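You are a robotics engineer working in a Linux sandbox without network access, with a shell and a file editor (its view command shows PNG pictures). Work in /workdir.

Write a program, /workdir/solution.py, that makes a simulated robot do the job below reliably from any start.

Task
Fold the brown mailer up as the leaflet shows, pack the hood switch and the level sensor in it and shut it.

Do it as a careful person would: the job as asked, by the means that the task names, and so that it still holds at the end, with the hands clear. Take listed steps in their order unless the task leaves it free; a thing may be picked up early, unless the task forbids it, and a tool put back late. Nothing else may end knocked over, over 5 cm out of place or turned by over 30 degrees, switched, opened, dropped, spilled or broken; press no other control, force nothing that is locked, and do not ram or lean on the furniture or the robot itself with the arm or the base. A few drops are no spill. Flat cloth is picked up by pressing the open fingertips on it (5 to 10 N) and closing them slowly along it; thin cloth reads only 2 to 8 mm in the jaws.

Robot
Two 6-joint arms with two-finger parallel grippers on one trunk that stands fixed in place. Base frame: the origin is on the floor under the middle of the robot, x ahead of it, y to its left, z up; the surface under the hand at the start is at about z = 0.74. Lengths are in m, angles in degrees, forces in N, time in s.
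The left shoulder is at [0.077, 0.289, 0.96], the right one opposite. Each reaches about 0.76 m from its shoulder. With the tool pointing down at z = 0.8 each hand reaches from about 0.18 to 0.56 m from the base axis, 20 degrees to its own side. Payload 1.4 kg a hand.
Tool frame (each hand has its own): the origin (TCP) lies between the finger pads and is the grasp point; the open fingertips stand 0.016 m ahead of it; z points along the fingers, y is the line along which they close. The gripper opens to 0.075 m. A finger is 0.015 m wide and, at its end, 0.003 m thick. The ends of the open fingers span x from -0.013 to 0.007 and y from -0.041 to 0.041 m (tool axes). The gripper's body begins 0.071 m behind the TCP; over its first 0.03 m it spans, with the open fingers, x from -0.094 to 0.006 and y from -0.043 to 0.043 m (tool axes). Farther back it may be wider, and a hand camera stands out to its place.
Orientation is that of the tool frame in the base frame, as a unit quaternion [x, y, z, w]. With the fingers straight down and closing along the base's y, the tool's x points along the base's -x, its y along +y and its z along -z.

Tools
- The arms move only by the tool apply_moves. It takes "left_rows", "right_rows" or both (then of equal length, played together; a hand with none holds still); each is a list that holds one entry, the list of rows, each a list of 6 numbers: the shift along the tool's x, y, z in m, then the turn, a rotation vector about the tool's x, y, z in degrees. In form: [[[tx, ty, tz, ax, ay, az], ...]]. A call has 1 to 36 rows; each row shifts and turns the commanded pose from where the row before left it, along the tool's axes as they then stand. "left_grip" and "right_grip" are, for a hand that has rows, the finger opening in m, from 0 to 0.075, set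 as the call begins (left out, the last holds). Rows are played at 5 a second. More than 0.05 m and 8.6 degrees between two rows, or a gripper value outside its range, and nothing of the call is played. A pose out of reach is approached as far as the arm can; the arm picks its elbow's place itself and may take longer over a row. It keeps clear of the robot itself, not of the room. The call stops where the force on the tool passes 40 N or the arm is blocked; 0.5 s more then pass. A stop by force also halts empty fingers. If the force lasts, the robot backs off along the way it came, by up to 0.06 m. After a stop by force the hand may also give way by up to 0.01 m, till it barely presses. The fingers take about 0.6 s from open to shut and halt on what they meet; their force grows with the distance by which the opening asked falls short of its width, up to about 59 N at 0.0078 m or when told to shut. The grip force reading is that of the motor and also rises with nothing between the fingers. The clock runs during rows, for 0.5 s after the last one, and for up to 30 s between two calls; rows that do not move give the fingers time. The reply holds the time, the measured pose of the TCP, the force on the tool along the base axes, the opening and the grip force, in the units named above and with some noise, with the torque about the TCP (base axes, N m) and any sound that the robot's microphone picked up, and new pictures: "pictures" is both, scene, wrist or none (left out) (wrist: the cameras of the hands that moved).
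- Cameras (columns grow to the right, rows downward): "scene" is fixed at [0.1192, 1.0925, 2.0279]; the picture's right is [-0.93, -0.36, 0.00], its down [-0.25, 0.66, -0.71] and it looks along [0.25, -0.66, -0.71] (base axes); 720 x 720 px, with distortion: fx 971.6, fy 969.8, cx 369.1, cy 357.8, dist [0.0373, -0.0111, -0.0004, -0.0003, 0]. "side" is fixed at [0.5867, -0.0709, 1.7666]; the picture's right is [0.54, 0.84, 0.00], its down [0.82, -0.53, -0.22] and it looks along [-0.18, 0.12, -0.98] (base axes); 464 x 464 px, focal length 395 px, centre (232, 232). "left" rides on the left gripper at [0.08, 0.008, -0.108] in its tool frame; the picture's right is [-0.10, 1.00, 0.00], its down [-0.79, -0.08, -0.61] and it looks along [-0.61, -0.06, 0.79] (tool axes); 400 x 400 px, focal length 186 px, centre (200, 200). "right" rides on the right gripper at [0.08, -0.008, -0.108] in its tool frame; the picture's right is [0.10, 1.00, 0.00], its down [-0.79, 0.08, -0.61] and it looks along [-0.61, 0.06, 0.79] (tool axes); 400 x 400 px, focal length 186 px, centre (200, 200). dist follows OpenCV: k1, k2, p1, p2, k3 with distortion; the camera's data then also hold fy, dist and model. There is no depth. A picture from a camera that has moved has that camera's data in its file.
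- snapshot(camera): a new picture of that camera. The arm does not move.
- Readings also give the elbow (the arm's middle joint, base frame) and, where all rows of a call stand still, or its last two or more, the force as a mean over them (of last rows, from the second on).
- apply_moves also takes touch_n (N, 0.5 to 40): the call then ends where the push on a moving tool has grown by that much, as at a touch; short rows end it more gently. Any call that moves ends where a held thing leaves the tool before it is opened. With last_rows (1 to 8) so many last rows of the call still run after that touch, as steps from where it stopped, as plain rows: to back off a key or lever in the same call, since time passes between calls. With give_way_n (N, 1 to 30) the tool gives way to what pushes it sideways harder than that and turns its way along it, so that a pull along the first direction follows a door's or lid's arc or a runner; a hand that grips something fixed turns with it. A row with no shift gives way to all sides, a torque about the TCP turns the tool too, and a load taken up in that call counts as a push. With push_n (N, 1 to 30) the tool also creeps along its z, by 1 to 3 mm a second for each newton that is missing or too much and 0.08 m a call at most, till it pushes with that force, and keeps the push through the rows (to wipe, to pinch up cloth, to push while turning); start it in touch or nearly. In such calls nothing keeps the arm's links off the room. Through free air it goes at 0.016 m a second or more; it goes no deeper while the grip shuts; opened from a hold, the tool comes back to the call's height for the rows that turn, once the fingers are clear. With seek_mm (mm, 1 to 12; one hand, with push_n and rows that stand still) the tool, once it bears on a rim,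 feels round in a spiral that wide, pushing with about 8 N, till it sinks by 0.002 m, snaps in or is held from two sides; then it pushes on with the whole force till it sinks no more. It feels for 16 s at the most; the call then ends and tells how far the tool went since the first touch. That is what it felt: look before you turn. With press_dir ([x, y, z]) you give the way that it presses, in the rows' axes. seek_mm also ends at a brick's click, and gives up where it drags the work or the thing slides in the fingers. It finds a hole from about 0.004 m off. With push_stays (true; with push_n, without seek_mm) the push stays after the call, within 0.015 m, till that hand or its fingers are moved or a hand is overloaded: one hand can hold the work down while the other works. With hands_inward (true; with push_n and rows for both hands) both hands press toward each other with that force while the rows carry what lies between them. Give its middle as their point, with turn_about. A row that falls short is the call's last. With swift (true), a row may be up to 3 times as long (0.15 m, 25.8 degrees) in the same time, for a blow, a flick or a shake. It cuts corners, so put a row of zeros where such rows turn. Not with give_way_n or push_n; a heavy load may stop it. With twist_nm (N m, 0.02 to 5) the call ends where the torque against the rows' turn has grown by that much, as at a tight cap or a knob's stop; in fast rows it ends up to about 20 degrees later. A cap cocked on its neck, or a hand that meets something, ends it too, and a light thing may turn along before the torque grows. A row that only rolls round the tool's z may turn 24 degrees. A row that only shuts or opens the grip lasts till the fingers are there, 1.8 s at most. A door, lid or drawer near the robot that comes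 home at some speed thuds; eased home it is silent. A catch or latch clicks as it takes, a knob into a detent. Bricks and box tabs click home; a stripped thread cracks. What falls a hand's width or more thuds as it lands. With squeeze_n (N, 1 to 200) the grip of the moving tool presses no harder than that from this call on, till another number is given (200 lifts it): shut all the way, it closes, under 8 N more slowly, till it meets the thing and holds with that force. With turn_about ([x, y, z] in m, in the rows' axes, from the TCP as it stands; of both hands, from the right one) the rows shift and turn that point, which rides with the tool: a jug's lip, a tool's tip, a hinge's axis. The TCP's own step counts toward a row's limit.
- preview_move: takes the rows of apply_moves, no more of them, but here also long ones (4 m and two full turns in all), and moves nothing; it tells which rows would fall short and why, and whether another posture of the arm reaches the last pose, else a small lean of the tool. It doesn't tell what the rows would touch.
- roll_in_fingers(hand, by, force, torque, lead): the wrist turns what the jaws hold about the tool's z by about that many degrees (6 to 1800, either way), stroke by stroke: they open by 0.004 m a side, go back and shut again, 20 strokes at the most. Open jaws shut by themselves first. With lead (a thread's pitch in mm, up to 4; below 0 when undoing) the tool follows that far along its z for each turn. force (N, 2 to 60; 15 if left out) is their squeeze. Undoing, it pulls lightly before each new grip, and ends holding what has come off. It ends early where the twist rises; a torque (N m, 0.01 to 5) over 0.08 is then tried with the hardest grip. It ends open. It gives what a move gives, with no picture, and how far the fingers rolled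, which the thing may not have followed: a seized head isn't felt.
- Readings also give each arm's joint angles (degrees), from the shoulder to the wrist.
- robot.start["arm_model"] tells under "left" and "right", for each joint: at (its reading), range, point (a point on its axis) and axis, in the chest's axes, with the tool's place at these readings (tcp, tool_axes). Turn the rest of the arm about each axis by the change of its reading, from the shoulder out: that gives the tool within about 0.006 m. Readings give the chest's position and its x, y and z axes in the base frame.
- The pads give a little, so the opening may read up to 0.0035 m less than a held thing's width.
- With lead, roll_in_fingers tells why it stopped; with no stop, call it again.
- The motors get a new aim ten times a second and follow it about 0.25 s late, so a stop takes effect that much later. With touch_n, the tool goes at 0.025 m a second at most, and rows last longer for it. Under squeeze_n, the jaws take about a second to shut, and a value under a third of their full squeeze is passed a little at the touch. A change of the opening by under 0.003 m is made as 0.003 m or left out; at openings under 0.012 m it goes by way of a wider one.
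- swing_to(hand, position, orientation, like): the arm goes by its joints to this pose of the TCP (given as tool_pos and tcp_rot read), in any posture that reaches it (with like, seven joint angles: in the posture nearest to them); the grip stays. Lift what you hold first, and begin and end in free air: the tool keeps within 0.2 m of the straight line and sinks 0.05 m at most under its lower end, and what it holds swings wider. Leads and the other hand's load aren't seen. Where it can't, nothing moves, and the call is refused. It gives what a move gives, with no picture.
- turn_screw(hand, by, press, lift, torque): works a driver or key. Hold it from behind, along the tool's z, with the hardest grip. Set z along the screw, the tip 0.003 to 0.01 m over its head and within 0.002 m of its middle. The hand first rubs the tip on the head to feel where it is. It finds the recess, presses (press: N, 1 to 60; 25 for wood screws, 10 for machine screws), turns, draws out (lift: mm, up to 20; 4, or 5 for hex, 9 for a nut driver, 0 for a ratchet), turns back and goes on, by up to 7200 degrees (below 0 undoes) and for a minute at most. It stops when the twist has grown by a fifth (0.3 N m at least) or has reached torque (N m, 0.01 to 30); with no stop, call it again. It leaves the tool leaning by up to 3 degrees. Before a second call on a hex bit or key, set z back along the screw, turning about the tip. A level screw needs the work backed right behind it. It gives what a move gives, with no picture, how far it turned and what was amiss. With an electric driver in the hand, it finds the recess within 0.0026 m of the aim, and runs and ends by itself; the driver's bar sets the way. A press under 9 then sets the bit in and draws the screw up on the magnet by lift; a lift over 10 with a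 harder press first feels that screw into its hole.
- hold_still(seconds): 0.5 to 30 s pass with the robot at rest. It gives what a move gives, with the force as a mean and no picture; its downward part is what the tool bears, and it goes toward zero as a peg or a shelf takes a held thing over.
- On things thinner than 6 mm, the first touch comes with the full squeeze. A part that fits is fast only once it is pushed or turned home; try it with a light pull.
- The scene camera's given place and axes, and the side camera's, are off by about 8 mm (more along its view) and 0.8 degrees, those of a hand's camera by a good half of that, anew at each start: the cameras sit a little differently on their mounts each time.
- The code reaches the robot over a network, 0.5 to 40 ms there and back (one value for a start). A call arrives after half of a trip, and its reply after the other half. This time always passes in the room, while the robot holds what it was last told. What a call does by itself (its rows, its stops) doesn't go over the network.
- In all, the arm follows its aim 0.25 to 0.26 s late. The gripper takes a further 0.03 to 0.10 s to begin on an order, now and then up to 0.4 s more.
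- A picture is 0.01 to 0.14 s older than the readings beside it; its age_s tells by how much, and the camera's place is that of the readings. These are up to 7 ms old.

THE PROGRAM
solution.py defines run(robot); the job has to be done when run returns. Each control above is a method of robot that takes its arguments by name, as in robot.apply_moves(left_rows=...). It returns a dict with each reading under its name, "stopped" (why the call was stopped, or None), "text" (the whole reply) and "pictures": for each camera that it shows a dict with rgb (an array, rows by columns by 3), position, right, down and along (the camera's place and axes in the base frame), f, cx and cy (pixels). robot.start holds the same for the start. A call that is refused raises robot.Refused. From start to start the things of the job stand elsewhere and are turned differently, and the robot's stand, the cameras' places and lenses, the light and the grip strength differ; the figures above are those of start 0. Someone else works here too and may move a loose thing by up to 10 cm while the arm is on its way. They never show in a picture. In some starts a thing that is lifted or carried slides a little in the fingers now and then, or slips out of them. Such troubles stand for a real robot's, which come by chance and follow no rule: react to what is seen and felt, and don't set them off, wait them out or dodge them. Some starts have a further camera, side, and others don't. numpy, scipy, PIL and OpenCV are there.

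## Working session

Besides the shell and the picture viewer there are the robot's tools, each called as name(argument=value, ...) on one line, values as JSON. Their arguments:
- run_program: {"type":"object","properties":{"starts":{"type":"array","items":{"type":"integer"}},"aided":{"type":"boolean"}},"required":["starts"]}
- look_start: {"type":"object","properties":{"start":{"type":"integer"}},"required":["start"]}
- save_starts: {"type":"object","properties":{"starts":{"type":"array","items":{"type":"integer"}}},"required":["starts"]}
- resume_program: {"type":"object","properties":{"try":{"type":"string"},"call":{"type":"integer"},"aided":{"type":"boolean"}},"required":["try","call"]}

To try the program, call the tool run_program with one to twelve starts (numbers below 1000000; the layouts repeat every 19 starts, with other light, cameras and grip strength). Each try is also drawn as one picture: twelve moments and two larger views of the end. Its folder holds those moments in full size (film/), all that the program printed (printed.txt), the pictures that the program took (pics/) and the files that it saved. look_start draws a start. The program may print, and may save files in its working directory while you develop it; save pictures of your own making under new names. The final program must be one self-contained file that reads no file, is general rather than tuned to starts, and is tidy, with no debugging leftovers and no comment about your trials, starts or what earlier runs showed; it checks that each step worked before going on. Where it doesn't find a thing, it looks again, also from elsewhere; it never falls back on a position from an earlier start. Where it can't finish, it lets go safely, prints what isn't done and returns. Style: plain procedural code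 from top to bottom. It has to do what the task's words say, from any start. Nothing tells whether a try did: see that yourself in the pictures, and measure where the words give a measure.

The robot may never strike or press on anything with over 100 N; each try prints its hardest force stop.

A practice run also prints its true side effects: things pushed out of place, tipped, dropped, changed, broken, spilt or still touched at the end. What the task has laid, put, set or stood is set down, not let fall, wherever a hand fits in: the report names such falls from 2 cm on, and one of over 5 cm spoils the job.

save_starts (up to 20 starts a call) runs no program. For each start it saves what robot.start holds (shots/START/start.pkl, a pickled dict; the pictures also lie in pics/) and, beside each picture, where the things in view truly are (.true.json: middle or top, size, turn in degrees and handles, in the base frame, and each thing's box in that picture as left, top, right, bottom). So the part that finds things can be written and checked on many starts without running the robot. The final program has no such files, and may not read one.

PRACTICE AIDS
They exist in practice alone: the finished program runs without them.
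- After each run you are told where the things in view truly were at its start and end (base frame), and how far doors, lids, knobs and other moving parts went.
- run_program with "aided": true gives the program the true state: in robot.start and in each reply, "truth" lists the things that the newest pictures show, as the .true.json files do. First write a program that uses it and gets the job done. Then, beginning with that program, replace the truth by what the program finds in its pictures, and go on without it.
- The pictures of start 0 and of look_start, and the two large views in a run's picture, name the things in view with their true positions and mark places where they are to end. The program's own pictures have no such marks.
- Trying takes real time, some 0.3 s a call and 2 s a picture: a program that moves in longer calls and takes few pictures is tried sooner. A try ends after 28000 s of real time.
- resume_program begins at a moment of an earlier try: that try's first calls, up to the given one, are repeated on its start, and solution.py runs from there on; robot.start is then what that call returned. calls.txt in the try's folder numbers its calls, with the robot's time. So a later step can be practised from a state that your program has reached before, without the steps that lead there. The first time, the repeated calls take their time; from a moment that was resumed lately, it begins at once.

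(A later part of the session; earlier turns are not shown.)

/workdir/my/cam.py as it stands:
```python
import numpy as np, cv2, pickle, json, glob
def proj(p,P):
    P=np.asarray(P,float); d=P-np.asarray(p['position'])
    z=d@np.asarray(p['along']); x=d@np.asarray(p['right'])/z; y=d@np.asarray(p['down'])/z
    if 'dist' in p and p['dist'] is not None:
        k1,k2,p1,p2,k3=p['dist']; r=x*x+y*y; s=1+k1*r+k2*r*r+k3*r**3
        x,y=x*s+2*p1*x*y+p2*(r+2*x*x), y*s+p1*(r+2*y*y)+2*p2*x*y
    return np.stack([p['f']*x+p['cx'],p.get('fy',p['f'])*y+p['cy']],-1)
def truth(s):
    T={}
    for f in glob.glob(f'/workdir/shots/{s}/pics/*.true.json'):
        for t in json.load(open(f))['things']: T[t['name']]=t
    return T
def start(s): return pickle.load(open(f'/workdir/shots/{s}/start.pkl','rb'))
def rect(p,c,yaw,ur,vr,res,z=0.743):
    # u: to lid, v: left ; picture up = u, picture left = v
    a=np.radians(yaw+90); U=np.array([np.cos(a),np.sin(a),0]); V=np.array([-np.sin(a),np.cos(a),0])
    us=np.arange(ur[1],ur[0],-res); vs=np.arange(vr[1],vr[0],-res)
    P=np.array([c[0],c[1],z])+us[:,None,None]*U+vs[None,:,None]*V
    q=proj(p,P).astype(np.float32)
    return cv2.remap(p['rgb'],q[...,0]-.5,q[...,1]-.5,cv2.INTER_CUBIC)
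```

```bash
cd /workdir/my; cat core.py calib.py
```

```text
import numpy as np, cv2, pickle, time, json
from types import SimpleNamespace
from scipy.spatial.transform import Rotation as Rot
from scipy.ndimage import map_coordinates
np.set_printoptions(precision=4,suppress=True,linewidth=170)
HANDS=('left','right'); SIDE={'left':1,'right':-1}
JOINTS=[0,1,3,4,5,6]
STIFF=np.array([80,80,80,10,10,10.])
PLAY=np.radians([0.15,0.09,0.02,0.09,0.09,0.08])
DOWN=np.diag([-1.,1,-1])
S=SimpleNamespace(dry=False,log=[],cmds=[])
class Stuck(Exception): pass
def pose(p=(0,0,0),R=None):
    T=np.eye(4);T[:3,3]=p
    if R is not None: T[:3,:3]=R
    return T
def inv(T):
    R=T[:3,:3].T;return pose(-R@T[:3,3],R)
def rv(v): return cv2.Rodrigues(np.asarray(v,float))[0]
def logR(R): return Rot.from_matrix(R).as_rotvec()
def rx(a): return rv([np.radians(a),0,0])
def ry(a): return rv([0,np.radians(a),0])
def rz(a): return rv([0,0,np.radians(a)])
def tf(T,P): return np.asarray(P)@T[:3,:3].T+T[:3,3]
def unit(v): return np.asarray(v,float)/np.linalg.norm(v)
def gap(A,B): return np.r_[A[:3,3]-B[:3,3],logR(A[:3,:3]@B[:3,:3].T)]
def diff(A,B): return gap(A,B)*np.r_[[1000]*3,[57.3]*3]
def between(A,B,n):
    w=logR(A[:3,:3].T@B[:3,:3])
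    return [pose(A[:3,3]+(B[:3,3]-A[:3,3])*k/n,A[:3,:3]@rv(w*k/n)) for k in range(1,n+1)]
def read_pose(r,h): return pose(r[h+'_tool_pos'],Rot.from_quat(r[h+'_tcp_rot']).as_matrix())
def read_arm(start,h):
    m=start['arm_model'][h];c=np.array(start['chest position'])
    ax=np.array(m['axis'])[JOINTS];ax/=np.linalg.norm(ax,axis=1)[:,None]
    K=np.array([np.cross(np.eye(3),a) for a in ax])
    return dict(q0=np.radians(np.array(m['at'])[JOINTS]),lim=np.radians(np.array(m['range'])[JOINTS]),pt=np.array(m['point'])[JOINTS]+c,ax=ax,K=K,K2=K@K,
       T0=pose(np.array(m['tcp'])+c,Rot.from_matrix(np.array(m['tool_axes']).T).as_matrix()))
def chain(h,q):
    A=S.arm[h];a=(q-A['q0'])[:,None,None];Rs=np.eye(3)+np.sin(a)*A['K']+(1-np.cos(a))*A['K2']
    R=np.eye(3);t=np.zeros(3);ps=np.empty((6,3));ax=np.empty((6,3))
    for i in range(6):
        ps[i]=R@A['pt'][i]+t;ax[i]=R@A['ax'][i];R=R@Rs[i];t=ps[i]-R@A['pt'][i]
    T=pose(t,R)@A['T0']
    return T,np.vstack([np.cross(ax,T[:3,3]-ps).T,ax.T]),ps
def fk(h,q): return chain(h,q)[0]
WEIGHT=np.r_[1,1,1,.2,.2,.2]
def ik(h,T,q=None):
    A=S.arm[h];q=np.radians([20,30,90,50,90,0.]) if q is None else q
    for _ in range(40):
        F,Jm,_p=chain(h,q)
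        e=np.r_[T[:3,3]-F[:3,3],cv2.Rodrigues(T[:3,:3]@F[:3,:3].T)[0].ravel()]*WEIGHT
        if np.linalg.norm(e)<2e-5: break
        Jm=Jm*WEIGHT[:,None]
        d=np.linalg.solve(Jm.T@Jm+2e-5*np.eye(6),Jm.T@e)
        q=np.clip(q+d*min(1,0.4/max(abs(d))),A['lim'][:,0],A['lim'][:,1])
    return q,np.linalg.norm(e)
def band(h,q):
    T,Jm,ps=chain(h,q);ax=Jm[3:].T;m=T[:3,3]-0.1*T[:3,2]-0.04*T[:3,0]
    lev=lambda j,p: ax[j,1]*(p-ps[j])[0]-ax[j,0]*(p-ps[j])[1]
    g2=0.9*lev(1,ps[2])+0.8*lev(1,ps[3])+1.2*lev(1,m);g3=0.8*lev(2,ps[3])+1.2*lev(2,m)
    w=[0.44,0.5+1.25*abs(g2),0.6+1.0*abs(g3),1.15+4*abs(lev(3,m)),1.03+4*abs(lev(4,m)),0.95]
    return np.radians(w),np.radians([0,-0.1-0.15*g2,-0.18,0,0,0])
def take(r):
    S.n+=1;S.r=r;S.clicks=getattr(S,'clicks',0)+('click' in str(r.get('heard')))
    for h in HANDS:
        q=ik(h,read_pose(r,h),np.radians(np.array(r[h+'_joint angles'])[JOINTS]))[0]
        S.read[h]=q;S.lag[h]=ik(h,S.cmd[h],q)[0]-q
        w,o=band(h,q);S.slack[h]=-PLAY*np.clip((S.lag[h]-o)/w,-1,1)
    if 'truth' in r: S.truth.update({t['name'].replace('brown mailer ',''):dict(t,n=S.n) for t in r['truth']})
    if S.n>0: keep()
def keep():
    import os;os.makedirs('st',exist_ok=True)
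    d={k:v for k,v in vars(S).items() if k not in('robot','log','dry','cmds')};d['r']={k:v for k,v in S.r.items() if k not in('pictures','truth')}
    pickle.dump(d,open(f'st/{S.n}.pkl','wb'))
def joints(h): return S.read[h]+S.off[h]+S.slack[h]
def tool(h): return fk(h,joints(h))
def begin(robot):
    S.robot=robot;r=robot.start;S.n=-1;S.truth={}
    S.arm={h:read_arm(r,h) for h in HANDS};S.cmd={h:read_pose(r,h) for h in HANDS}
    S.off={h:np.zeros(6) for h in HANDS};S.read={};S.lag={};S.slack={};S.mount={};S.goal={}
    for h in HANDS: S.mount[h]=inv(read_pose(r,h))@cam_pose(r['pictures'][h])
    take(r)
def swing(h,T):
    r=S.robot.swing_to(hand=h,position=T[:3,3].tolist(),orientation=Rot.from_matrix(T[:3,:3]).as_quat().tolist());S.cmd[h]=T;take(r)
def to_row(A,B):
    D=inv(A)@B;return np.r_[D[:3,3],np.degrees(logR(D[:3,:3]))].tolist()
def play(P,**kw):
    if S.dry:
        for h in P:
            S.cmds+=[(h,T,kw.get(h+'_grip',S.r[h+'_gripper_width'])) for T in P[h]]
            if h in S.goal: S.read[h]=ik(h,S.goal[h][0],joints(h))[0]-S.off[h];S.slack[h]=0*S.off[h]
            S.cmd[h]=P[h][-1]
            if h+'_grip' in kw: S.r[h+'_gripper_width']=kw[h+'_grip']
        return True
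    N=max(len(v) for v in P.values());pics=kw.pop('pictures',None)
    P={h:v+[v[-1]]*(N-len(v)) for h,v in P.items()}
    for i in range(0,N,36):
        a=dict(kw)
        for h in P:
            seq=[S.cmd[h]]+P[h][i:i+36]
            a[h+'_rows']=[[to_row(x,y) for x,y in zip(seq,seq[1:])]];S.cmd[h]=seq[-1]
        if pics and i+36>=N: a['pictures']=pics
        r=S.robot.apply_moves(**a)
        if r['stopped'] and 'left the tool' in r['stopped']:
            print('SLIP',S.n+1,r['stopped'][:34]);k=i+int(r['stopped'].split('row ')[1].split()[0])-1
            rest={h:P[h][k:] if h in P else [S.cmd[h]] for h in HANDS};P=rest
            for h in P: S.cmd[h]=read_pose(r,h)
            take(r)
            n=max(int(max(np.linalg.norm(e[:3])/48,np.linalg.norm(e[3:])/8.4))+1 for e in[diff(rest[h][0],S.cmd[h]) for h in P])
            if 'heard' in r: print('SOUND',S.n,r['heard'])
            return play({h:between(S.cmd[h],rest[h][0],n)+rest[h][1:] for h in P},**kw)
        bad=r['stopped'] or 'out of reach' in r['text']
        if bad:
            print('STOPPED',S.n+1,r['stopped'],[l for l in r['text'].split('\n') if 'out of reach' in l])
            for h in (HANDS if r['stopped'] else P): S.cmd[h]=read_pose(r,h)
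        take(r)
        if 'out of reach' in r['text']: raise Stuck('reach')
        for k in r:
            if 'sound' in k or 'heard' in k: print('SOUND',S.n,k,r[k])
        if bad: return False
    return True
def aims(h,way,step,turn):
    """way: poses, or (pose, force) pairs."""
    q=joints(h);cur=fk(h,q);w,o=band(h,q);f0=S.goal.get(h,(None,np.zeros(6)))[1];f0=np.r_[f0,np.zeros(6-len(f0))]
    d=np.clip((S.lag[h]-o-chain(h,q)[1].T@f0/STIFF)/w,-1,1);out=[];prev=S.cmd[h]
    for item in way:
        T,f=item if isinstance(item,tuple) else (item,np.zeros(6));f=np.r_[f,np.zeros(6-len(f))]
        e=diff(T,cur);m=max(1,int(np.ceil(max(np.linalg.norm(e[:3])/1000/step,np.linalg.norm(e[3:])/turn,np.linalg.norm(f-f0)/3))))
        for i,X in enumerate(between(cur,T,m)):
            b,err=ik(h,X,q)
            if err>1e-3: raise Stuck('IK %s %.4f %s'%(h,err,np.degrees(b).round()))
            S.log.append((h,b,X))
            w,o=band(h,b);k=np.clip(abs(b-q)/np.radians(0.12),0,1);d=(1-k)*d+k*np.sign(b-q);q=b
            load=chain(h,b)[1].T@(f0+(f-f0)*(i+1)/m)/STIFF
            X=fk(h,b-S.off[h]+o+(w+PLAY)*d+load);e=diff(X,prev)
            out+=between(prev,X,int(max(np.linalg.norm(e[:3])/48,np.linalg.norm(e[3:])/8.4))+1);prev=X
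        cur=T;f0=f
    S.goal[h]=(cur,f0)
    return out
def go(left=None,right=None,step=0.025,turn=6,rest=1,**kw):
    P={h:aims(h,t if isinstance(t,list) else [t],step,turn) for h,t in(('left',left),('right',right)) if t is not None}
    return play({h:v+[v[-1]]*rest for h,v in P.items()},**kw)
def grip(h,w,n=3,**kw): return play({h:[S.cmd[h]]*n},**{h+'_grip':w},**kw)
def let_go(h,w,n=3):
    """Takes the load off the arm and opens the fingers where they stand."""
    X=fk(h,S.read[h]+band(h,joints(h))[1]);e=diff(X,S.cmd[h]);S.goal[h]=(tool(h),np.zeros(6))
    P=between(S.cmd[h],X,int(max(np.linalg.norm(e[:3])/48,np.linalg.norm(e[3:])/8.4))+1)
    return play({h:P+[X]*n},**{h+'_grip':min(w,.075)},squeeze_n=200)
def cam_pose(p): return pose(p['position'],Rot.from_matrix(np.c_[p['right'],p['down'],p['along']]).as_matrix())
def snap(c):
    if S.dry: return
    r=S.robot.snapshot(camera=c);S.n+=1
    if 'truth' in r: S.truth.update({t['name'].replace('brown mailer ',''):dict(t,n=S.n) for t in r['truth']})
    p=dict(r['pictures'][c]);p['T']=tool(c)@S.mount[c] if c in HANDS else cam_pose(p)
    keep()
    return p
def checkpoint(name=''):
    pickle.dump({k:v for k,v in vars(S).items() if k!='robot'},open(f'state_{S.n}.pkl','wb'));print('CHECKPOINT',S.n,name,'t',S.r['time_s'])
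def restore(robot,f):
    vars(S).update(pickle.load(open('/workdir/runs/'+f,'rb')));S.robot=robot
SHORT={'front wall':'F','back wall':'B','left front ear':'lfe','right front ear':'rfe','left back ear':'lbe','right back ear':'rbe','left outer wall':'lo','left wall top':'lt','left inner wall':'li','right outer wall':'ro','right wall top':'rt','right inner wall':'ri','lid':'lid','left lid wing':'lw','right lid wing':'rw','tuck flap':'tuck'}
def angles():
    m=S.truth.get('brown mailer',{});
    return '#%d M%s,%s,t%s '%(S.n,[round(x*1000) for x in m.get('centre',[])],m.get('yaw'),m.get('tilt'))+' '.join('%s=%.0f%s'%(s,S.truth[k]['now'],'' if S.truth[k]['n']>=S.n else '?') for k,s in SHORT.items() if k in S.truth and abs(S.truth[k]['now'])>0.4)
from core import *
from blank import fitflat, tips_in_cam, tip_px
TIP=np.array([0.0063,0,0.0157])
def calibrate(M,views):
    """views: hand -> list of (q, picture, blank in camera)."""
    prior=np.r_[np.radians([1,1,1,2,2,2.5]),[.005]*3,np.radians([.5]*3)];prior=np.r_[prior,prior,.03,.03,.002,.1]
    x=np.zeros(28);M0=M.copy();mount0=dict(S.mount)
    tips={}
    for h in HANDS:
        t=[tips_in_cam(p,p['rgb'].mean(2),mount0[h][1,:3],0.0796) for q,p,T in views[h]]
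        tips[h]=np.median([a for a,e in t if e<0.0025],0)
    def res(x):
        M=pose(M0[:3,3]+x[24:27],rz(np.degrees(x[27]))@M0[:3,:3]);out=[x/prior];E=[]
        for i,h in enumerate(HANDS):
            y=x[12*i:12*i+12];X=mount0[h]@pose(y[6:9],rv(y[9:12]))
            for q,p,T in views[h]:
                e=gap(fk(h,q+y[:6]),M@inv(T)@inv(X));out.append(e/np.r_[[.0007]*3,[.003]*3]);E.append(e)
            out.append((tf(X,tips[h])-TIP)/0.0005)
        return np.concatenate(out),M,np.array(E)
    for it in range(4):
        r=res(x)[0];J=np.stack([(res(x+np.eye(28)[k]*1e-5)[0]-r)/1e-5 for k in range(28)],1)
        w=1/(1+(r/3)**2) if it>1 else np.ones(len(r))
        x=x-np.linalg.solve((J.T*w)@J,(J.T*w)@r)
    r,M,E=res(x)
    for i,h in enumerate(HANDS):
        y=x[12*i:12*i+12];S.off[h]=y[:6];S.mount[h]=mount0[h]@pose(y[6:9],rv(y[9:12]))
        print(h,'off',np.degrees(y[:6]).round(1),'cam',(y[6:9]*1000).round(1))
    print('calib rms',(E.std(0)*np.r_[[1000]*3,[57.3]*3]).round(2),'M',M[:3,3],np.degrees(logR(M[:3,:3]))[2])
    return M
PARK={h:pose([0.3,SIDE[h]*0.36,0.93],DOWN) for h in HANDS}
def setup(robot):
    begin(robot)
    m=S.truth['brown mailer'];M=pose([*m['centre'][:2],0.7428],rz(m['yaw']+90))
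    for h in HANDS: swing(h,PARK[h])
    views={}
    for h in HANDS:
        s=SIDE[h];views[h]=[]
        for p,az,le,ro in(([-.02,.10,.13],80,15,0),([-.02,.12,.09],45,15,-20),([0,.04,.1],60,5,20),([-.04,.0,.12],20,10,0),([0.0,.08,.1],0,10,-25)):
            T=pose(M[:3,3]+np.array(p)*[1,s,1],rz(-s*az)@ry(-le)@rx(s*ro)@DOWN)
            go(**{h:T},step=0.035,turn=7.5,rest=2);p=snap(h)
            B,k,e=fitflat(p,inv(p['T'])@M,(30,25,20,15,8,4,3,2,2))
            if k>100 and e<0.4: views[h].append((joints(h),p,B))
            else: print('bad view',k,e)
        go(**{h:PARK[h]},step=0.04,turn=8)
    S.M=calibrate(M,views);S.M[2,3]-=0.0028
    checkpoint('calibrated')
def at(p,R,tip=(0,0,0.016)):
    """Tool pose (base frame) with that tool point at p of the mailer frame."""
    return S.M@pose(np.asarray(p,float)-R@np.asarray(tip),R)
def where(h,tip=(0,0,0.016)): return (tf(inv(S.M)@tool(h),tip)*1000).round(1)

def push(p,R,tip,f):
    """Pose with a force (mailer frame) that acts at that tool point."""
    T=at(p,R,tip);F=S.M[:3,:3]@np.asarray(f,float)
    return T,np.r_[F,np.cross(T[:3,:3]@np.asarray(tip),F)]
def state(h): return 'w%.1f f%.1f'%(S.r[h+'_gripper_width']*1000,S.r[h+'_gripper_force'])
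def frame(y,z): y=unit(y);z=unit(z);return np.c_[np.cross(y,z),y,z]
def cs(a): return np.cos(np.radians(a)),np.sin(np.radians(a))
def wrench(T,F=(0,0,0),tip=(0,0,0),M=(0,0,0)):
    F=S.M[:3,:3]@np.asarray(F,float)
    return T,np.r_[F,np.cross(T[:3,:3]@np.asarray(tip,float),F)+S.M[:3,:3]@np.asarray(M,float)]
def true_M():
    m=S.truth['brown mailer'];return pose([*m['centre'][:2],S.M[2,3]],rz(m['yaw']+90))
def felt(h): return 'F%s M%s'%(np.round(S.r[h+'_contact_force'],1),np.round(S.r[h+'_moment'],2))
```

```bash
cd /workdir/my; cat box.py design.py ops.py
```

```text
from calib import *
X,Y,Z=np.eye(3)
MID=0.0014
PANELS={'front':('base',-X,.049),'back':('base',X,.049),'lid':('back',X,.1042),'tuck':('lid',X,.198)}
for h,s in SIDE.items():
    PANELS.update({h+' front ear':('front',s*Y,.085),h+' back ear':('back',s*Y,.085),h+' wing':('lid',s*Y,.077),
      h+' outer':('base',s*Y,.0882),h+' top':(h+' outer',s*Y,.1432),h+' inner':(h+' top',s*Y,.1502)})
TRUE={'front':'front wall','back':'back wall','lid':'lid','tuck':'tuck flap'}
for h in HANDS: TRUE.update({h+' front ear':h+' front ear',h+' back ear':h+' back ear',h+' wing':h+' lid wing',h+' outer':h+' outer wall',h+' top':h+' wall top',h+' inner':h+' inner wall'})
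def panel(name,A):
    if name=='base': return np.eye(4)
    parent,d,r=PANELS[name];R=rv(np.cross(d,Z)*np.radians(A.get(name,0)));p=d*r+Z*MID
    return panel(parent,A)@pose(p-R@p,R)
def axis(name,A): return panel(name,A)[:3,:3]@np.cross(PANELS[name][1],Z)
def grasp(p,z,y,cam,tip=(0,0,.016)):
    R=frame(y,z)
    if R[:,0]@cam<0: R=R@rz(180)
    return pose(np.asarray(p,float)-R@np.asarray(tip),R)
def true_A(): return {k:S.truth[v]['now'] for k,v in TRUE.items() if v in S.truth}
def tips(h):
    w=S.r[h+'_gripper_width'];return '%s %s'%(where(h,(.004,-w/2,.016)),where(h,(.004,w/2,.016)))
def dry(run,M=None):
    S.dry=True;S.log=[]
    try: run(None)
    except Stuck as e: print('STUCK',e)
    for h in HANDS:
        Q=np.array([q for k,q,T in S.log if k==h])
        if len(Q): L=S.arm[h]['lim'];print(h,'margins',np.degrees(np.minimum(Q-L[:,0],L[:,1]-Q).min(0)).round(),'shelf',round(min(shelf(T,w) for k,T,w in S.cmds if k==h)*1000))

CENTRE={'base':(0,0),'front':(-76.3,0),'back':(76.7,0),'lid':(151.4,0),'tuck':(222.8,0)}
for h,s in SIDE.items(): CENTRE.update({h+' front ear':(-75,106.1*s),h+' back ear':(75,106.1*s),h+' outer':(0,116*s),h+' top':(0,146.8*s),h+' inner':(0,176.8*s),h+' wing':(151.8,96.6*s)})
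def truth_pose(truth=None):
    truth=truth or S.truth;n=max(t['n'] for t in truth.values());A={k:truth[v]['now'] for k,v in TRUE.items() if v in truth};P=[];Q=[]
    for k,v in dict(TRUE,base='brown mailer').items():
        if v in truth and truth[v]['n']==n: P.append(tf(panel(k,A),np.r_[CENTRE[k],1.4]/1000)[:2]);Q.append(truth[v]['centre'][:2])
    P=np.array(P);Q=np.array(Q);p=P-P.mean(0);q=Q-Q.mean(0)
    a=np.degrees(np.arctan2((p[:,0]*q[:,1]-p[:,1]*q[:,0]).sum(),(p*q).sum()))
    return pose([*(Q.mean(0)-rz(a)[:2,:2]@P.mean(0)),.74],rz(a)),A
def sync():
    """Dev: take the mailer's state from the truth."""
    if S.dry: return
    T,A=truth_pose()
    if not hasattr(S,'bias'): S.bias=S.M@inv(T)
    S.M=S.bias@T;S.A=A
def about(p,w): R=rv(w);return pose(p-R@p,R)
def sh(v): return pose(np.asarray(v,float))
def straddle(h,name,side,edge,tilt,cam,lean,press=18,squeeze=12,c=.010,M=.2):
    parent,d,r=PANELS[name];k=np.cross(d,Z);a0=S.A.get(name,0)
    w=min(.075,c+(edge-r)*cs(a0)[0]+.005);p=d*(r-c)+np.asarray(side)+Z*.002
    G=grasp(p+d*w/2,-Z+np.asarray(tilt),d,cam,(.004,0,.016));tip=tf(inv(G),p)
    T=lambda a,dz=0: S.M@sh(Z*dz)@about(p,k*np.radians(a))@G
    go(**{h:T(-2,.03+(edge-r)*cs(a0)[1]),h+'_grip':w},step=.035,turn=8)
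    go(**{h:T(-2,.003)},step=.01)
    go(**{h:[wrench(T(-2,-.001),-2*Z,tip),wrench(T(-2,-.001),-press*Z,tip)]},step=.002);print('pressed',tips(h))
    grip(h,0.03,n=7,squeeze_n=squeeze);print(state(h),tips(h))
    for b in np.linspace(0,lean,9)[1:].reshape(4,2):
        go(**{h:[wrench(T(a),-press*Z,tip,k*M*min(1,a/25)) for a in b]},turn=8,rest=0);print(tips(h),state(h),angles().split(',t')[-1])
    snap(h)
    w=min(.075,S.r[h+'_gripper_width']+.008)
    grip(h,w,n=4,squeeze_n=200)
    go(**{h:[T(lean),S.M@sh((Z*cs(lean)[0]-d*cs(lean)[1])*.01)@inv(S.M)@T(lean),T(lean/2,.06)]});sync();print(angles())
    snap(h)
def fold(h,name,G,a0,a1,opening=.02,squeeze=25,M=.2,N=3,back=.05):
    T=lambda a,s=0: S.M@panel(name,dict(S.A,**{name:a}))@G@sh(-Z*s)
    k=axis(name,S.A)
    go(**{h:T(a0,back),h+'_grip':opening},step=.035,turn=8)
    go(**{h:T(a0)},step=.012);print('at',where(h),angles());snap(h)
    grip(h,0.0,n=7,squeeze_n=squeeze);print(state(h),felt(h),angles())
    for a in a1:
        go(**{h:[wrench(T(b),-N*Z,(0,0,.016),k*M) for b in np.linspace(a0,a,int(abs(a-a0)/6)+2)[1:]]},turn=6);a0=a
        print(a,'err',diff(tool(h),T(a)).round(1),state(h),felt(h),angles())
    snap(h);snap('scene')
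    return T
def nip(h,name,side,edge,cam,lean,t=0,press=8,squeeze=18,M=.3,steps=4,roll=-1.5):
    parent,d,r=PANELS[name];k=np.cross(d,Z);r+=.0033;c=.004
    w=c+edge-r+.004;p=d*(r-c)+np.asarray(side)+Z*.002
    G=grasp(p+d*w/2,-Z-unit(cam)*np.tan(np.radians(t)),d,cam,(.002,0,.016));tip=tf(inv(G),p)
    T=lambda a,dz=0: S.M@sh(Z*dz)@about(p,k*np.radians(a))@G
    go(**{h:T(roll,.03),h+'_grip':w},step=.035,turn=8,squeeze_n=200)
    go(**{h:T(roll,.003)},step=.01)
    go(**{h:[wrench(T(roll,-.001),-2*Z,tip),wrench(T(roll,-.001),-press*Z,tip)]},step=.002);print('pressed',tips(h))
    grip(h,0.03,n=7,squeeze_n=squeeze);print(state(h),tips(h))
    if not S.dry: w=S.r[h+'_gripper_width']
    p=p+d*(c+edge-r+.004-w)/2*[1,1,0];tip=tf(inv(G),p)
    for b in np.linspace(0,lean,2*steps+1)[1:].reshape(steps,2):
        go(**{h:[wrench(T(a),-press*Z,tip,k*M*min(1,a/25)) for a in b]},turn=8,rest=0);print(tips(h),state(h),felt(h),angles().split(',t')[-1])
    snap(h)
    grip(h,w+.01,n=4,squeeze_n=200)
    n=Z*cs(lean)[0]-d*cs(lean)[1]
    go(**{h:[T(lean),S.M@sh(n*.015)@inv(S.M)@T(lean),S.M@sh(-d*.03)@inv(S.M)@T(lean/2,.05)]});sync();print(angles())
    snap(h)
def wedge(d): return np.interp(d,[0,.048,.059,.066,.1],[-.003,-.047,-.066,-.09,-.094])
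def thick(d): return np.interp(d,[0,.012,.042,.06],[.003,.004,.012,.027])
def hand_points(w):
    P=[]
    for s in(-1,1):
        for d in(.012,.03,.048,.066,.087):
            for x in(.006,wedge(d),wedge(d)/2):
                for y in(0,thick(d)): P.append([x,s*(w/2+y),.016-d])
    P+=[[x,y,z] for x in(-.094,-.044,.006) for y in(-.045,0,.045) for z in(-.071,-.088)]
    P+=[[x,y,z] for x in(.065,.1) for y in(-.022,.022) for z in(-.128,-.095)]+[[.035,0,-.125]]
    P+=[[-.044+.034*cs(a)[0],.034*cs(a)[1],z] for a in range(0,360,45) for z in(-.14,-.18,-.22)]
    return np.array(P)
def room(h,T,w,q=None):
    """Joint margin (degrees), clearance over the table and from the shelf (mm)."""
    q,e=ik(h,T,q);L=S.arm[h]['lim'];m=np.degrees(np.minimum(q-L[:,0],L[:,1]-q)).min() if e<5e-4 else -1000*e
    P=tf(T,hand_points(w));shelf=np.maximum(P[:,0]-.165,np.maximum(P[:,2]-.86,.79-P[:,2])).min()
    return np.array([m,(P[:,2].min()-.74)*1000,shelf*1000]),q
def along(h,poses,w):
    q=None;out=[]
    for T in poses: m,q=room(h,T,w,q);out.append(m)
    return np.min(out,0)
def shelf(T,w):
    P=tf(T,hand_points(w));return np.maximum(P[:,0]-.165,np.maximum(P[:,2]-.86,.79-P[:,2])).min()
"""Offline: clearances of the hand against the panels."""
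from box import *
import cam as _cam
def mirror(P): return [(u,-v) for u,v in P[::-1]]
def whole(P): return P+mirror(P)
SHAPE={'base':whole([(-49,88),(49,88)]),
 'front':whole([(-93,0),(-94.5,5.5),(-98.5,9.5),(-104.2,11.3),(-104.2,85),(-49,85)]),
 'back':whole([(49,85),(104.2,85)]),'lid':whole([(104.2,77),(198,77)]),
 'tuck':whole([(198,73),(228,72.7),(238,69.7),(245,62.5),(247.7,52)])}
_S={' front ear':[(-102.3,85),(-101,105),(-86.5,130.3),(-56,130.3),(-52.3,127),(-52.3,85)],
 ' back ear':[(52.3,85),(52.3,127),(56,130.3),(86.5,130.3),(101,105),(102.3,85)],
 ' outer':[(-50.3,88.2),(-50.3,143.2),(50.3,143.2),(50.3,88.2)],' top':[(-46.2,143.2),(-46.2,150.2),(46.2,150.2),(46.2,143.2)],
 ' inner':[(-46,150.2),(-43.5,204),(-9,204),(-8,207),(8,207),(9,204),(43.5,204),(46,150.2)],
 ' wing':[(107,77),(110.5,90),(118,101.5),(130,113),(147,123.5),(176,123.5),(191.5,77)]}
for k,P in _S.items(): SHAPE['left'+k]=P;SHAPE['right'+k]=mirror(P)
def cloud(P):
    P=np.array(P,np.float32);out=[]
    for a,b in zip(P,np.roll(P,-1,0)): out+=list(np.linspace(a,b,int(np.linalg.norm(b-a)/4)+2))
    for u in np.arange(P[:,0].min(),P[:,0].max(),7):
        for v in np.arange(P[:,1].min(),P[:,1].max(),7):
            if cv2.pointPolygonTest(P,(float(u),float(v)),False)>0: out.append((u,v))
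    return np.c_[out,np.full(len(out),1.4)]/1000
CLOUD={k:cloud(P) for k,P in SHAPE.items()}
def hand_dist(P,w):
    x,y,z=P.T;d=.016-z;ay=abs(y)
    finger=np.max([w/2-ay,(ay-w/2-thick(d))*.93,x-.007,np.minimum((wedge(d)-x)*.72,np.maximum(.066-d,-.094-x)),-d,d-.09],0)
    body=np.max([ay-.045,x-.007,-.094-x,.085-d,d-.104],0)
    wrist=np.max([np.hypot(x+.044,y)-.032,.10-d,d-.26],0)
    camera=np.max([ay-.024,x-.1,.06-x,.108-d,d-.147],0)
    stick=np.max([ay-.015,x-.08,-x,.125-d,d-.15],0)
    return np.min([finger,body,wrist,camera,stick],0)
def clear(G,w,A,skip=()):
    out={k:hand_dist(tf(inv(G)@panel(k,A),C),w).min()*1000-1.4 for k,C in CLOUD.items() if k not in skip}
    k=min(out,key=out.get);return out[k],k
def hands_clear(G1,w1,G2,w2):
    P=hand_points(w1);P=np.vstack([P,(P[:,None]+P[None,::3]).reshape(-1,3)[::5]/2]);P=P[hand_dist(P,w1)<.002]
    return hand_dist(tf(inv(G2)@G1,P),w2).min()*1000
def arms():
    st=_cam.start(13);S.arm={h:read_arm(st,h) for h in HANDS}
def scan(h,path,xs,ys,yaws):
    """path: (G,w) in the mailer frame; prints joint margin (shelf clearance where it is small)."""
    for x in xs:
        line='x%.2f'%x
        for y in ys:
            line+=' |y%+.2f'%y
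            for a in yaws:
                M=pose([x,y,.74],rz(a));q=None;out=[]
                for G,w in path: m,q=room(h,M@G,w,q);out.append(m)
                m=np.min(out,0);line+=' %3.0f%s'%(max(m[0],-99),'s' if m[2]<3 else ' ')
        print(line)
def report(name,path):
    c=[clear(G,w,A,skip) for G,w,A,skip in path];low=min(tf(G,hand_points(w))[hand_points(w)[:,2]<0,2].min() for G,w,A,skip in path)
    print(name,'clear',' '.join('%.0f:%s'%(a,''.join(s[0] for s in k.split())) for a,k in c),'low %.0f'%(low*1000))
from design import *
END=np.array([.003,0,.016])
def lean(*parts):
    """Direction of a tool that leans from upright toward these (direction, degrees)."""
    return unit(-Z-sum(np.asarray(d,float)*np.tan(np.radians(a)) for d,a in parts))
def load(G,F=(0,0,0),tip=END,M=(0,0,0)): return wrench(S.M@G,F,tip,M)
def local(h): return inv(S.M)@tool(h)
def stiffness(h,tip):
    T,J,_=chain(h,joints(h));Jp=J[:3]+np.cross(J[3:].T,T[:3,:3]@tip).T;R=S.M[:3,:3]
    return R.T@np.linalg.inv(Jp/STIFF@Jp.T)@R
def miss(h,G,tip): return tf(G,tip)-tf(local(h),tip)
def press(h,G,w,force,tip=END,high=.03):
    go(**{h:S.M@sh(Z*high)@G,h+'_grip':w},step=.04,turn=8,squeeze_n=200,rest=0)
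    go(**{h:S.M@sh(Z*.003)@G},step=.012)
    go(**{h:[load(sh(-Z*.001)@G,-2*Z,tip),load(sh(-Z*.001)@G,-force*Z,tip)]},step=.002)
def rise(h,high=.06,way=Z):
    G=local(h);go(**{h:[load(G),S.M@sh(np.asarray(way)*high)@G]},step=.03)
def park(h): go(**{h:PARK[h]},step=.045,turn=8,rest=0)
def look(h=None):
    if S.dry: return
    snap(h or 'scene');sync();print(angles())
def drag(target,force=8,gain=1.1):
    start=S.M;e=gap(target,start);end=pose(start[:3,3]+gain*e[:3],rv(gain*e[3:])@start[:3,:3])
    u=np.clip((.33-(start[0,3]+end[0,3])/2)/start[0,0],-.075,.075);u=np.sign(u)*.075 if abs(u)>.035 else 0
    R={h:rz(-60*SIDE[h])@ry(-15)@DOWN for h in HANDS};tip=np.array([.005,0,.016])
    def spot(h,M,dz=0): return pose(tf(M,[u,.1*SIDE[h],.0028+dz])-R[h]@tip,R[h])
    def bear(h,M,F): return spot(h,M,-.001),np.r_[F,np.cross(R[h]@tip,F)]
    go(**{h:spot(h,start,.04) for h in HANDS},left_grip=0,right_grip=0,step=.04,turn=8,rest=0,squeeze_n=200)
    go(**{h:spot(h,start,.003) for h in HANDS},step=.012)
    go(**{h:[bear(h,start,-2*Z),bear(h,start,-force*Z)] for h in HANDS},step=.002)
    far={h:(spot(h,end)-spot(h,start))[:3,3] for h in HANDS};n=int(max(map(np.linalg.norm,far.values()))/.006)+1
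    way={h:[] for h in HANDS}
    for A,B in zip([start]+between(start,end,n),between(start,end,n)):
        for h in HANDS:
            d=(spot(h,B)-spot(h,A))[:3,3];way[h].append(bear(h,B,.4*force*d/max(np.linalg.norm(d),.001)-force*Z))
    go(**way,step=.05)
    go(**{h:[tool(h),sh(Z*.05)@tool(h)] for h in HANDS},step=.03)
    if S.dry: S.M=target
def bite(h,name,side,edge,cam,t=12,top=26,force=16,squeeze=10,c=.010,M=.1):
    """One fingertip holds the parent panel down while the other lifts the flap's edge."""
    parent,d,r=PANELS[name];k=np.cross(d,Z);a0=S.A.get(name,0)
    w=min(.075,c+(edge-r)*cs(a0)[0]+.005);p=d*(r-c)+np.asarray(side)+Z*.002
    G=grasp(p+d*w/2,lean((cam,t)),d,cam,(.004,0,.016));tip=tf(inv(G),p)
    T=lambda a: about(p,k*np.radians(a))@G
    press(h,T(-2),w,force,tip,.03+(edge-r)*cs(a0)[1]);print('pressed',tips(h))
    grip(h,0.03,n=7,squeeze_n=squeeze);print(state(h),tips(h))
    for b in np.linspace(0,top,5)[1:].reshape(2,2):
        go(**{h:[load(T(a),-force*Z,tip,k*M*min(1,a/25)) for a in b]},turn=8,rest=0);print(tips(h),state(h),angles().split(',t')[-1])
    let_go(h,S.r[h+'_gripper_width']+.012)
    go(**{h:[S.M@sh(Z*.012+d*.004)@T(top),S.M@sh(Z*.06)@T(top/2)]});sync();print(angles())
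def follow(h,path,tip,limit=8,gain=.6,rounds=2,tol=.004):
    """path: (G, force); pushes harder wherever the tip falls behind."""
    extra=np.zeros(3)
    for G,F in path:
        for _ in range(rounds):
            go(**{h:load(G,F+extra,tip)},step=.012,turn=5)
            e=miss(h,G,tip);extra+=gain*stiffness(h,tip)@e;extra*=min(1,limit/max(np.linalg.norm(extra),1e-9))
            if not S.dry: print((e*1000).round(0),extra.round(1),angles().split(',t')[-1])
            if np.linalg.norm(e)<tol: break
    return extra
def held(p,az,back,left,tip=END):
    """Tool with its tip at p, leaning toward the front wall and to the left, camera toward az (0 lid, 90 left)."""
    z=lean((-X,back),(Y,left));c=np.r_[cs(az),0];return grasp(p,z,np.cross(z,c),c,tip)
def search(score,lo,hi,n=250,seed=0):
    r=np.random.default_rng(seed);lo=np.array(lo,float);hi=np.array(hi,float);best=None
    for i in range(n):
        x=r.uniform(lo,hi) if i<n//3 else np.clip(best[1]+r.normal(size=len(lo))*(hi-lo)*.15*(1.05-i/n)*r.integers(0,2,len(lo)),lo,hi)
        m=np.array(score(x));v=-np.log(np.exp(-m/3).sum())*3
        if best is None or v>best[0]: best=(v,x,m)
    print('best',best[1].round(0),best[2].round(0));return best[1]
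def margins(h,M,G,w,A,skip=()):
    m,q=room(h,M@G,w);P=hand_points(w);P=P[P[:,2]<-.02]
    return [m[0],tf(G,P)[:,2].min()*1000,m[2]-10,clear(G,w,A,skip)[0]]
def sweep(h,name,point,R,tip,angles,w,k=.0105,limit=12,rounds=2):
    r=abs(np.dot(point,PANELS[name][1]))-PANELS[name][2];a0=S.A.get(name,0);path=[]
    for a in angles:
        B=panel(name,dict(S.A,**{name:a}));path.append((pose(tf(B,point)-R@tip,R),B[:3,2]*k/r*np.clip(a-a0,0,.45*a+5)))
    follow(h,path,tip,limit,rounds=rounds)
def ease(h,name,point,R,tip,angles):
    """Back along the arc, the push fading."""
    f=S.goal[h][1];way=[]
    for i,a in enumerate(angles):
        B=panel(name,dict(S.A,**{name:a}));way.append(load(pose(tf(B,point)-R@tip,R),B[:3,2]*np.linalg.norm(f[:3])*max(0,1-(i+1)/(len(angles)-1)),tip))
    go(**{h:way},step=.006)
def lever(h,name,side,edge,cam,t,top,force=18,squeeze=10):
    """As bite, for a flap whose edge already stands clear of the table."""
    parent,d,r=PANELS[name];k=np.cross(d,Z);a0=S.A[name];c=.070-(edge-r)*cs(a0)[0];p=d*(r-c)+np.asarray(side)+Z*.002
    G=grasp(p+d*.0375,lean((cam,t)),d,cam,(.005,0,.016));tip=tf(inv(G),p)
    T=lambda a: about(p,k*np.radians(a))@G
    press(h,T(1),.075,force,tip,.02+(edge-r)*cs(a0)[1])
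    grip(h,0.0,n=6,squeeze_n=squeeze);print(state(h),tips(h))
    for a in np.linspace(0,top,5)[1:]:
        w=S.r[h+'_gripper_width'];g=sh(T(a)[:3,:3]@tip*[0,1,0]*0)
        near=np.r_[tip[0],np.sign(tip[1])*max(w,.045)/2,tip[2]];B=T(a);B[:3,3]+=p-tf(B,near)
        go(**{h:load(B,-force*Z,near,k*.35*min(1,a/20))},turn=6,rest=2);print(tips(h),state(h),angles().split(',t')[-1])
    let_go(h,.075)
    B=local(h);go(**{h:[S.M@sh(-B[:3,2]*.03+d*.01)@B,S.M@sh(Z*.07)@T(top/2)]});sync();print(angles())
def crease(h,name,point,t,cam,start,tops,squeeze=35,N=6,k=.0105,back=.045):
    """Pinches a panel and turns it about its hinge."""
    parent,d,r=PANELS[name];G=grasp(np.r_[point,MID],-d-np.asarray(cam)*np.tan(np.radians(t)),Z,cam)
    T=lambda a,s=0: panel(name,dict(S.A,**{name:a}))@G@sh(-Z*s);ax=axis(name,S.A);a0=S.A.get(name,0)
    hinge=tf(panel(parent,S.A),d*r+(np.r_[point,0]-d*(np.r_[point,0]@d)));tip=tf(inv(T(0)),hinge)
    mid=lambda a: sh(tf(T(a0),END)-tf(T(a),END))@T(a)
    go(**{h:S.M@mid(start)@sh(-Z*back),h+'_grip':.03},step=.035,turn=8,squeeze_n=200,rest=0)
    go(**{h:S.M@mid(start)},step=.012)
    grip(h,0,n=7,squeeze_n=squeeze);print(state(h),felt(h),angles());a=start;M=0
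    for b in tops:
        way=[];up=b>a
        for c in np.linspace(a,b,int(abs(b-a)/6)+2)[1:]:
            m=k*min(c-a0,.45*c+5) if up else M*(c-b)/(a-b)
            way.append(load(T(c),-N*Z*(1+m),tip,ax*m))
        go(**{h:way},turn=6);M=m;a=b
        print(b,'err',diff(tool(h),S.M@T(b)).round(0),'M%.2f'%M,state(h),angles().split(',t')[-1],S.truth['brown mailer']['tilt'])
    let_go(h,.03);print(angles())
    go(**{h:S.M@T(a,back)},step=.015);sync();print(angles())
```

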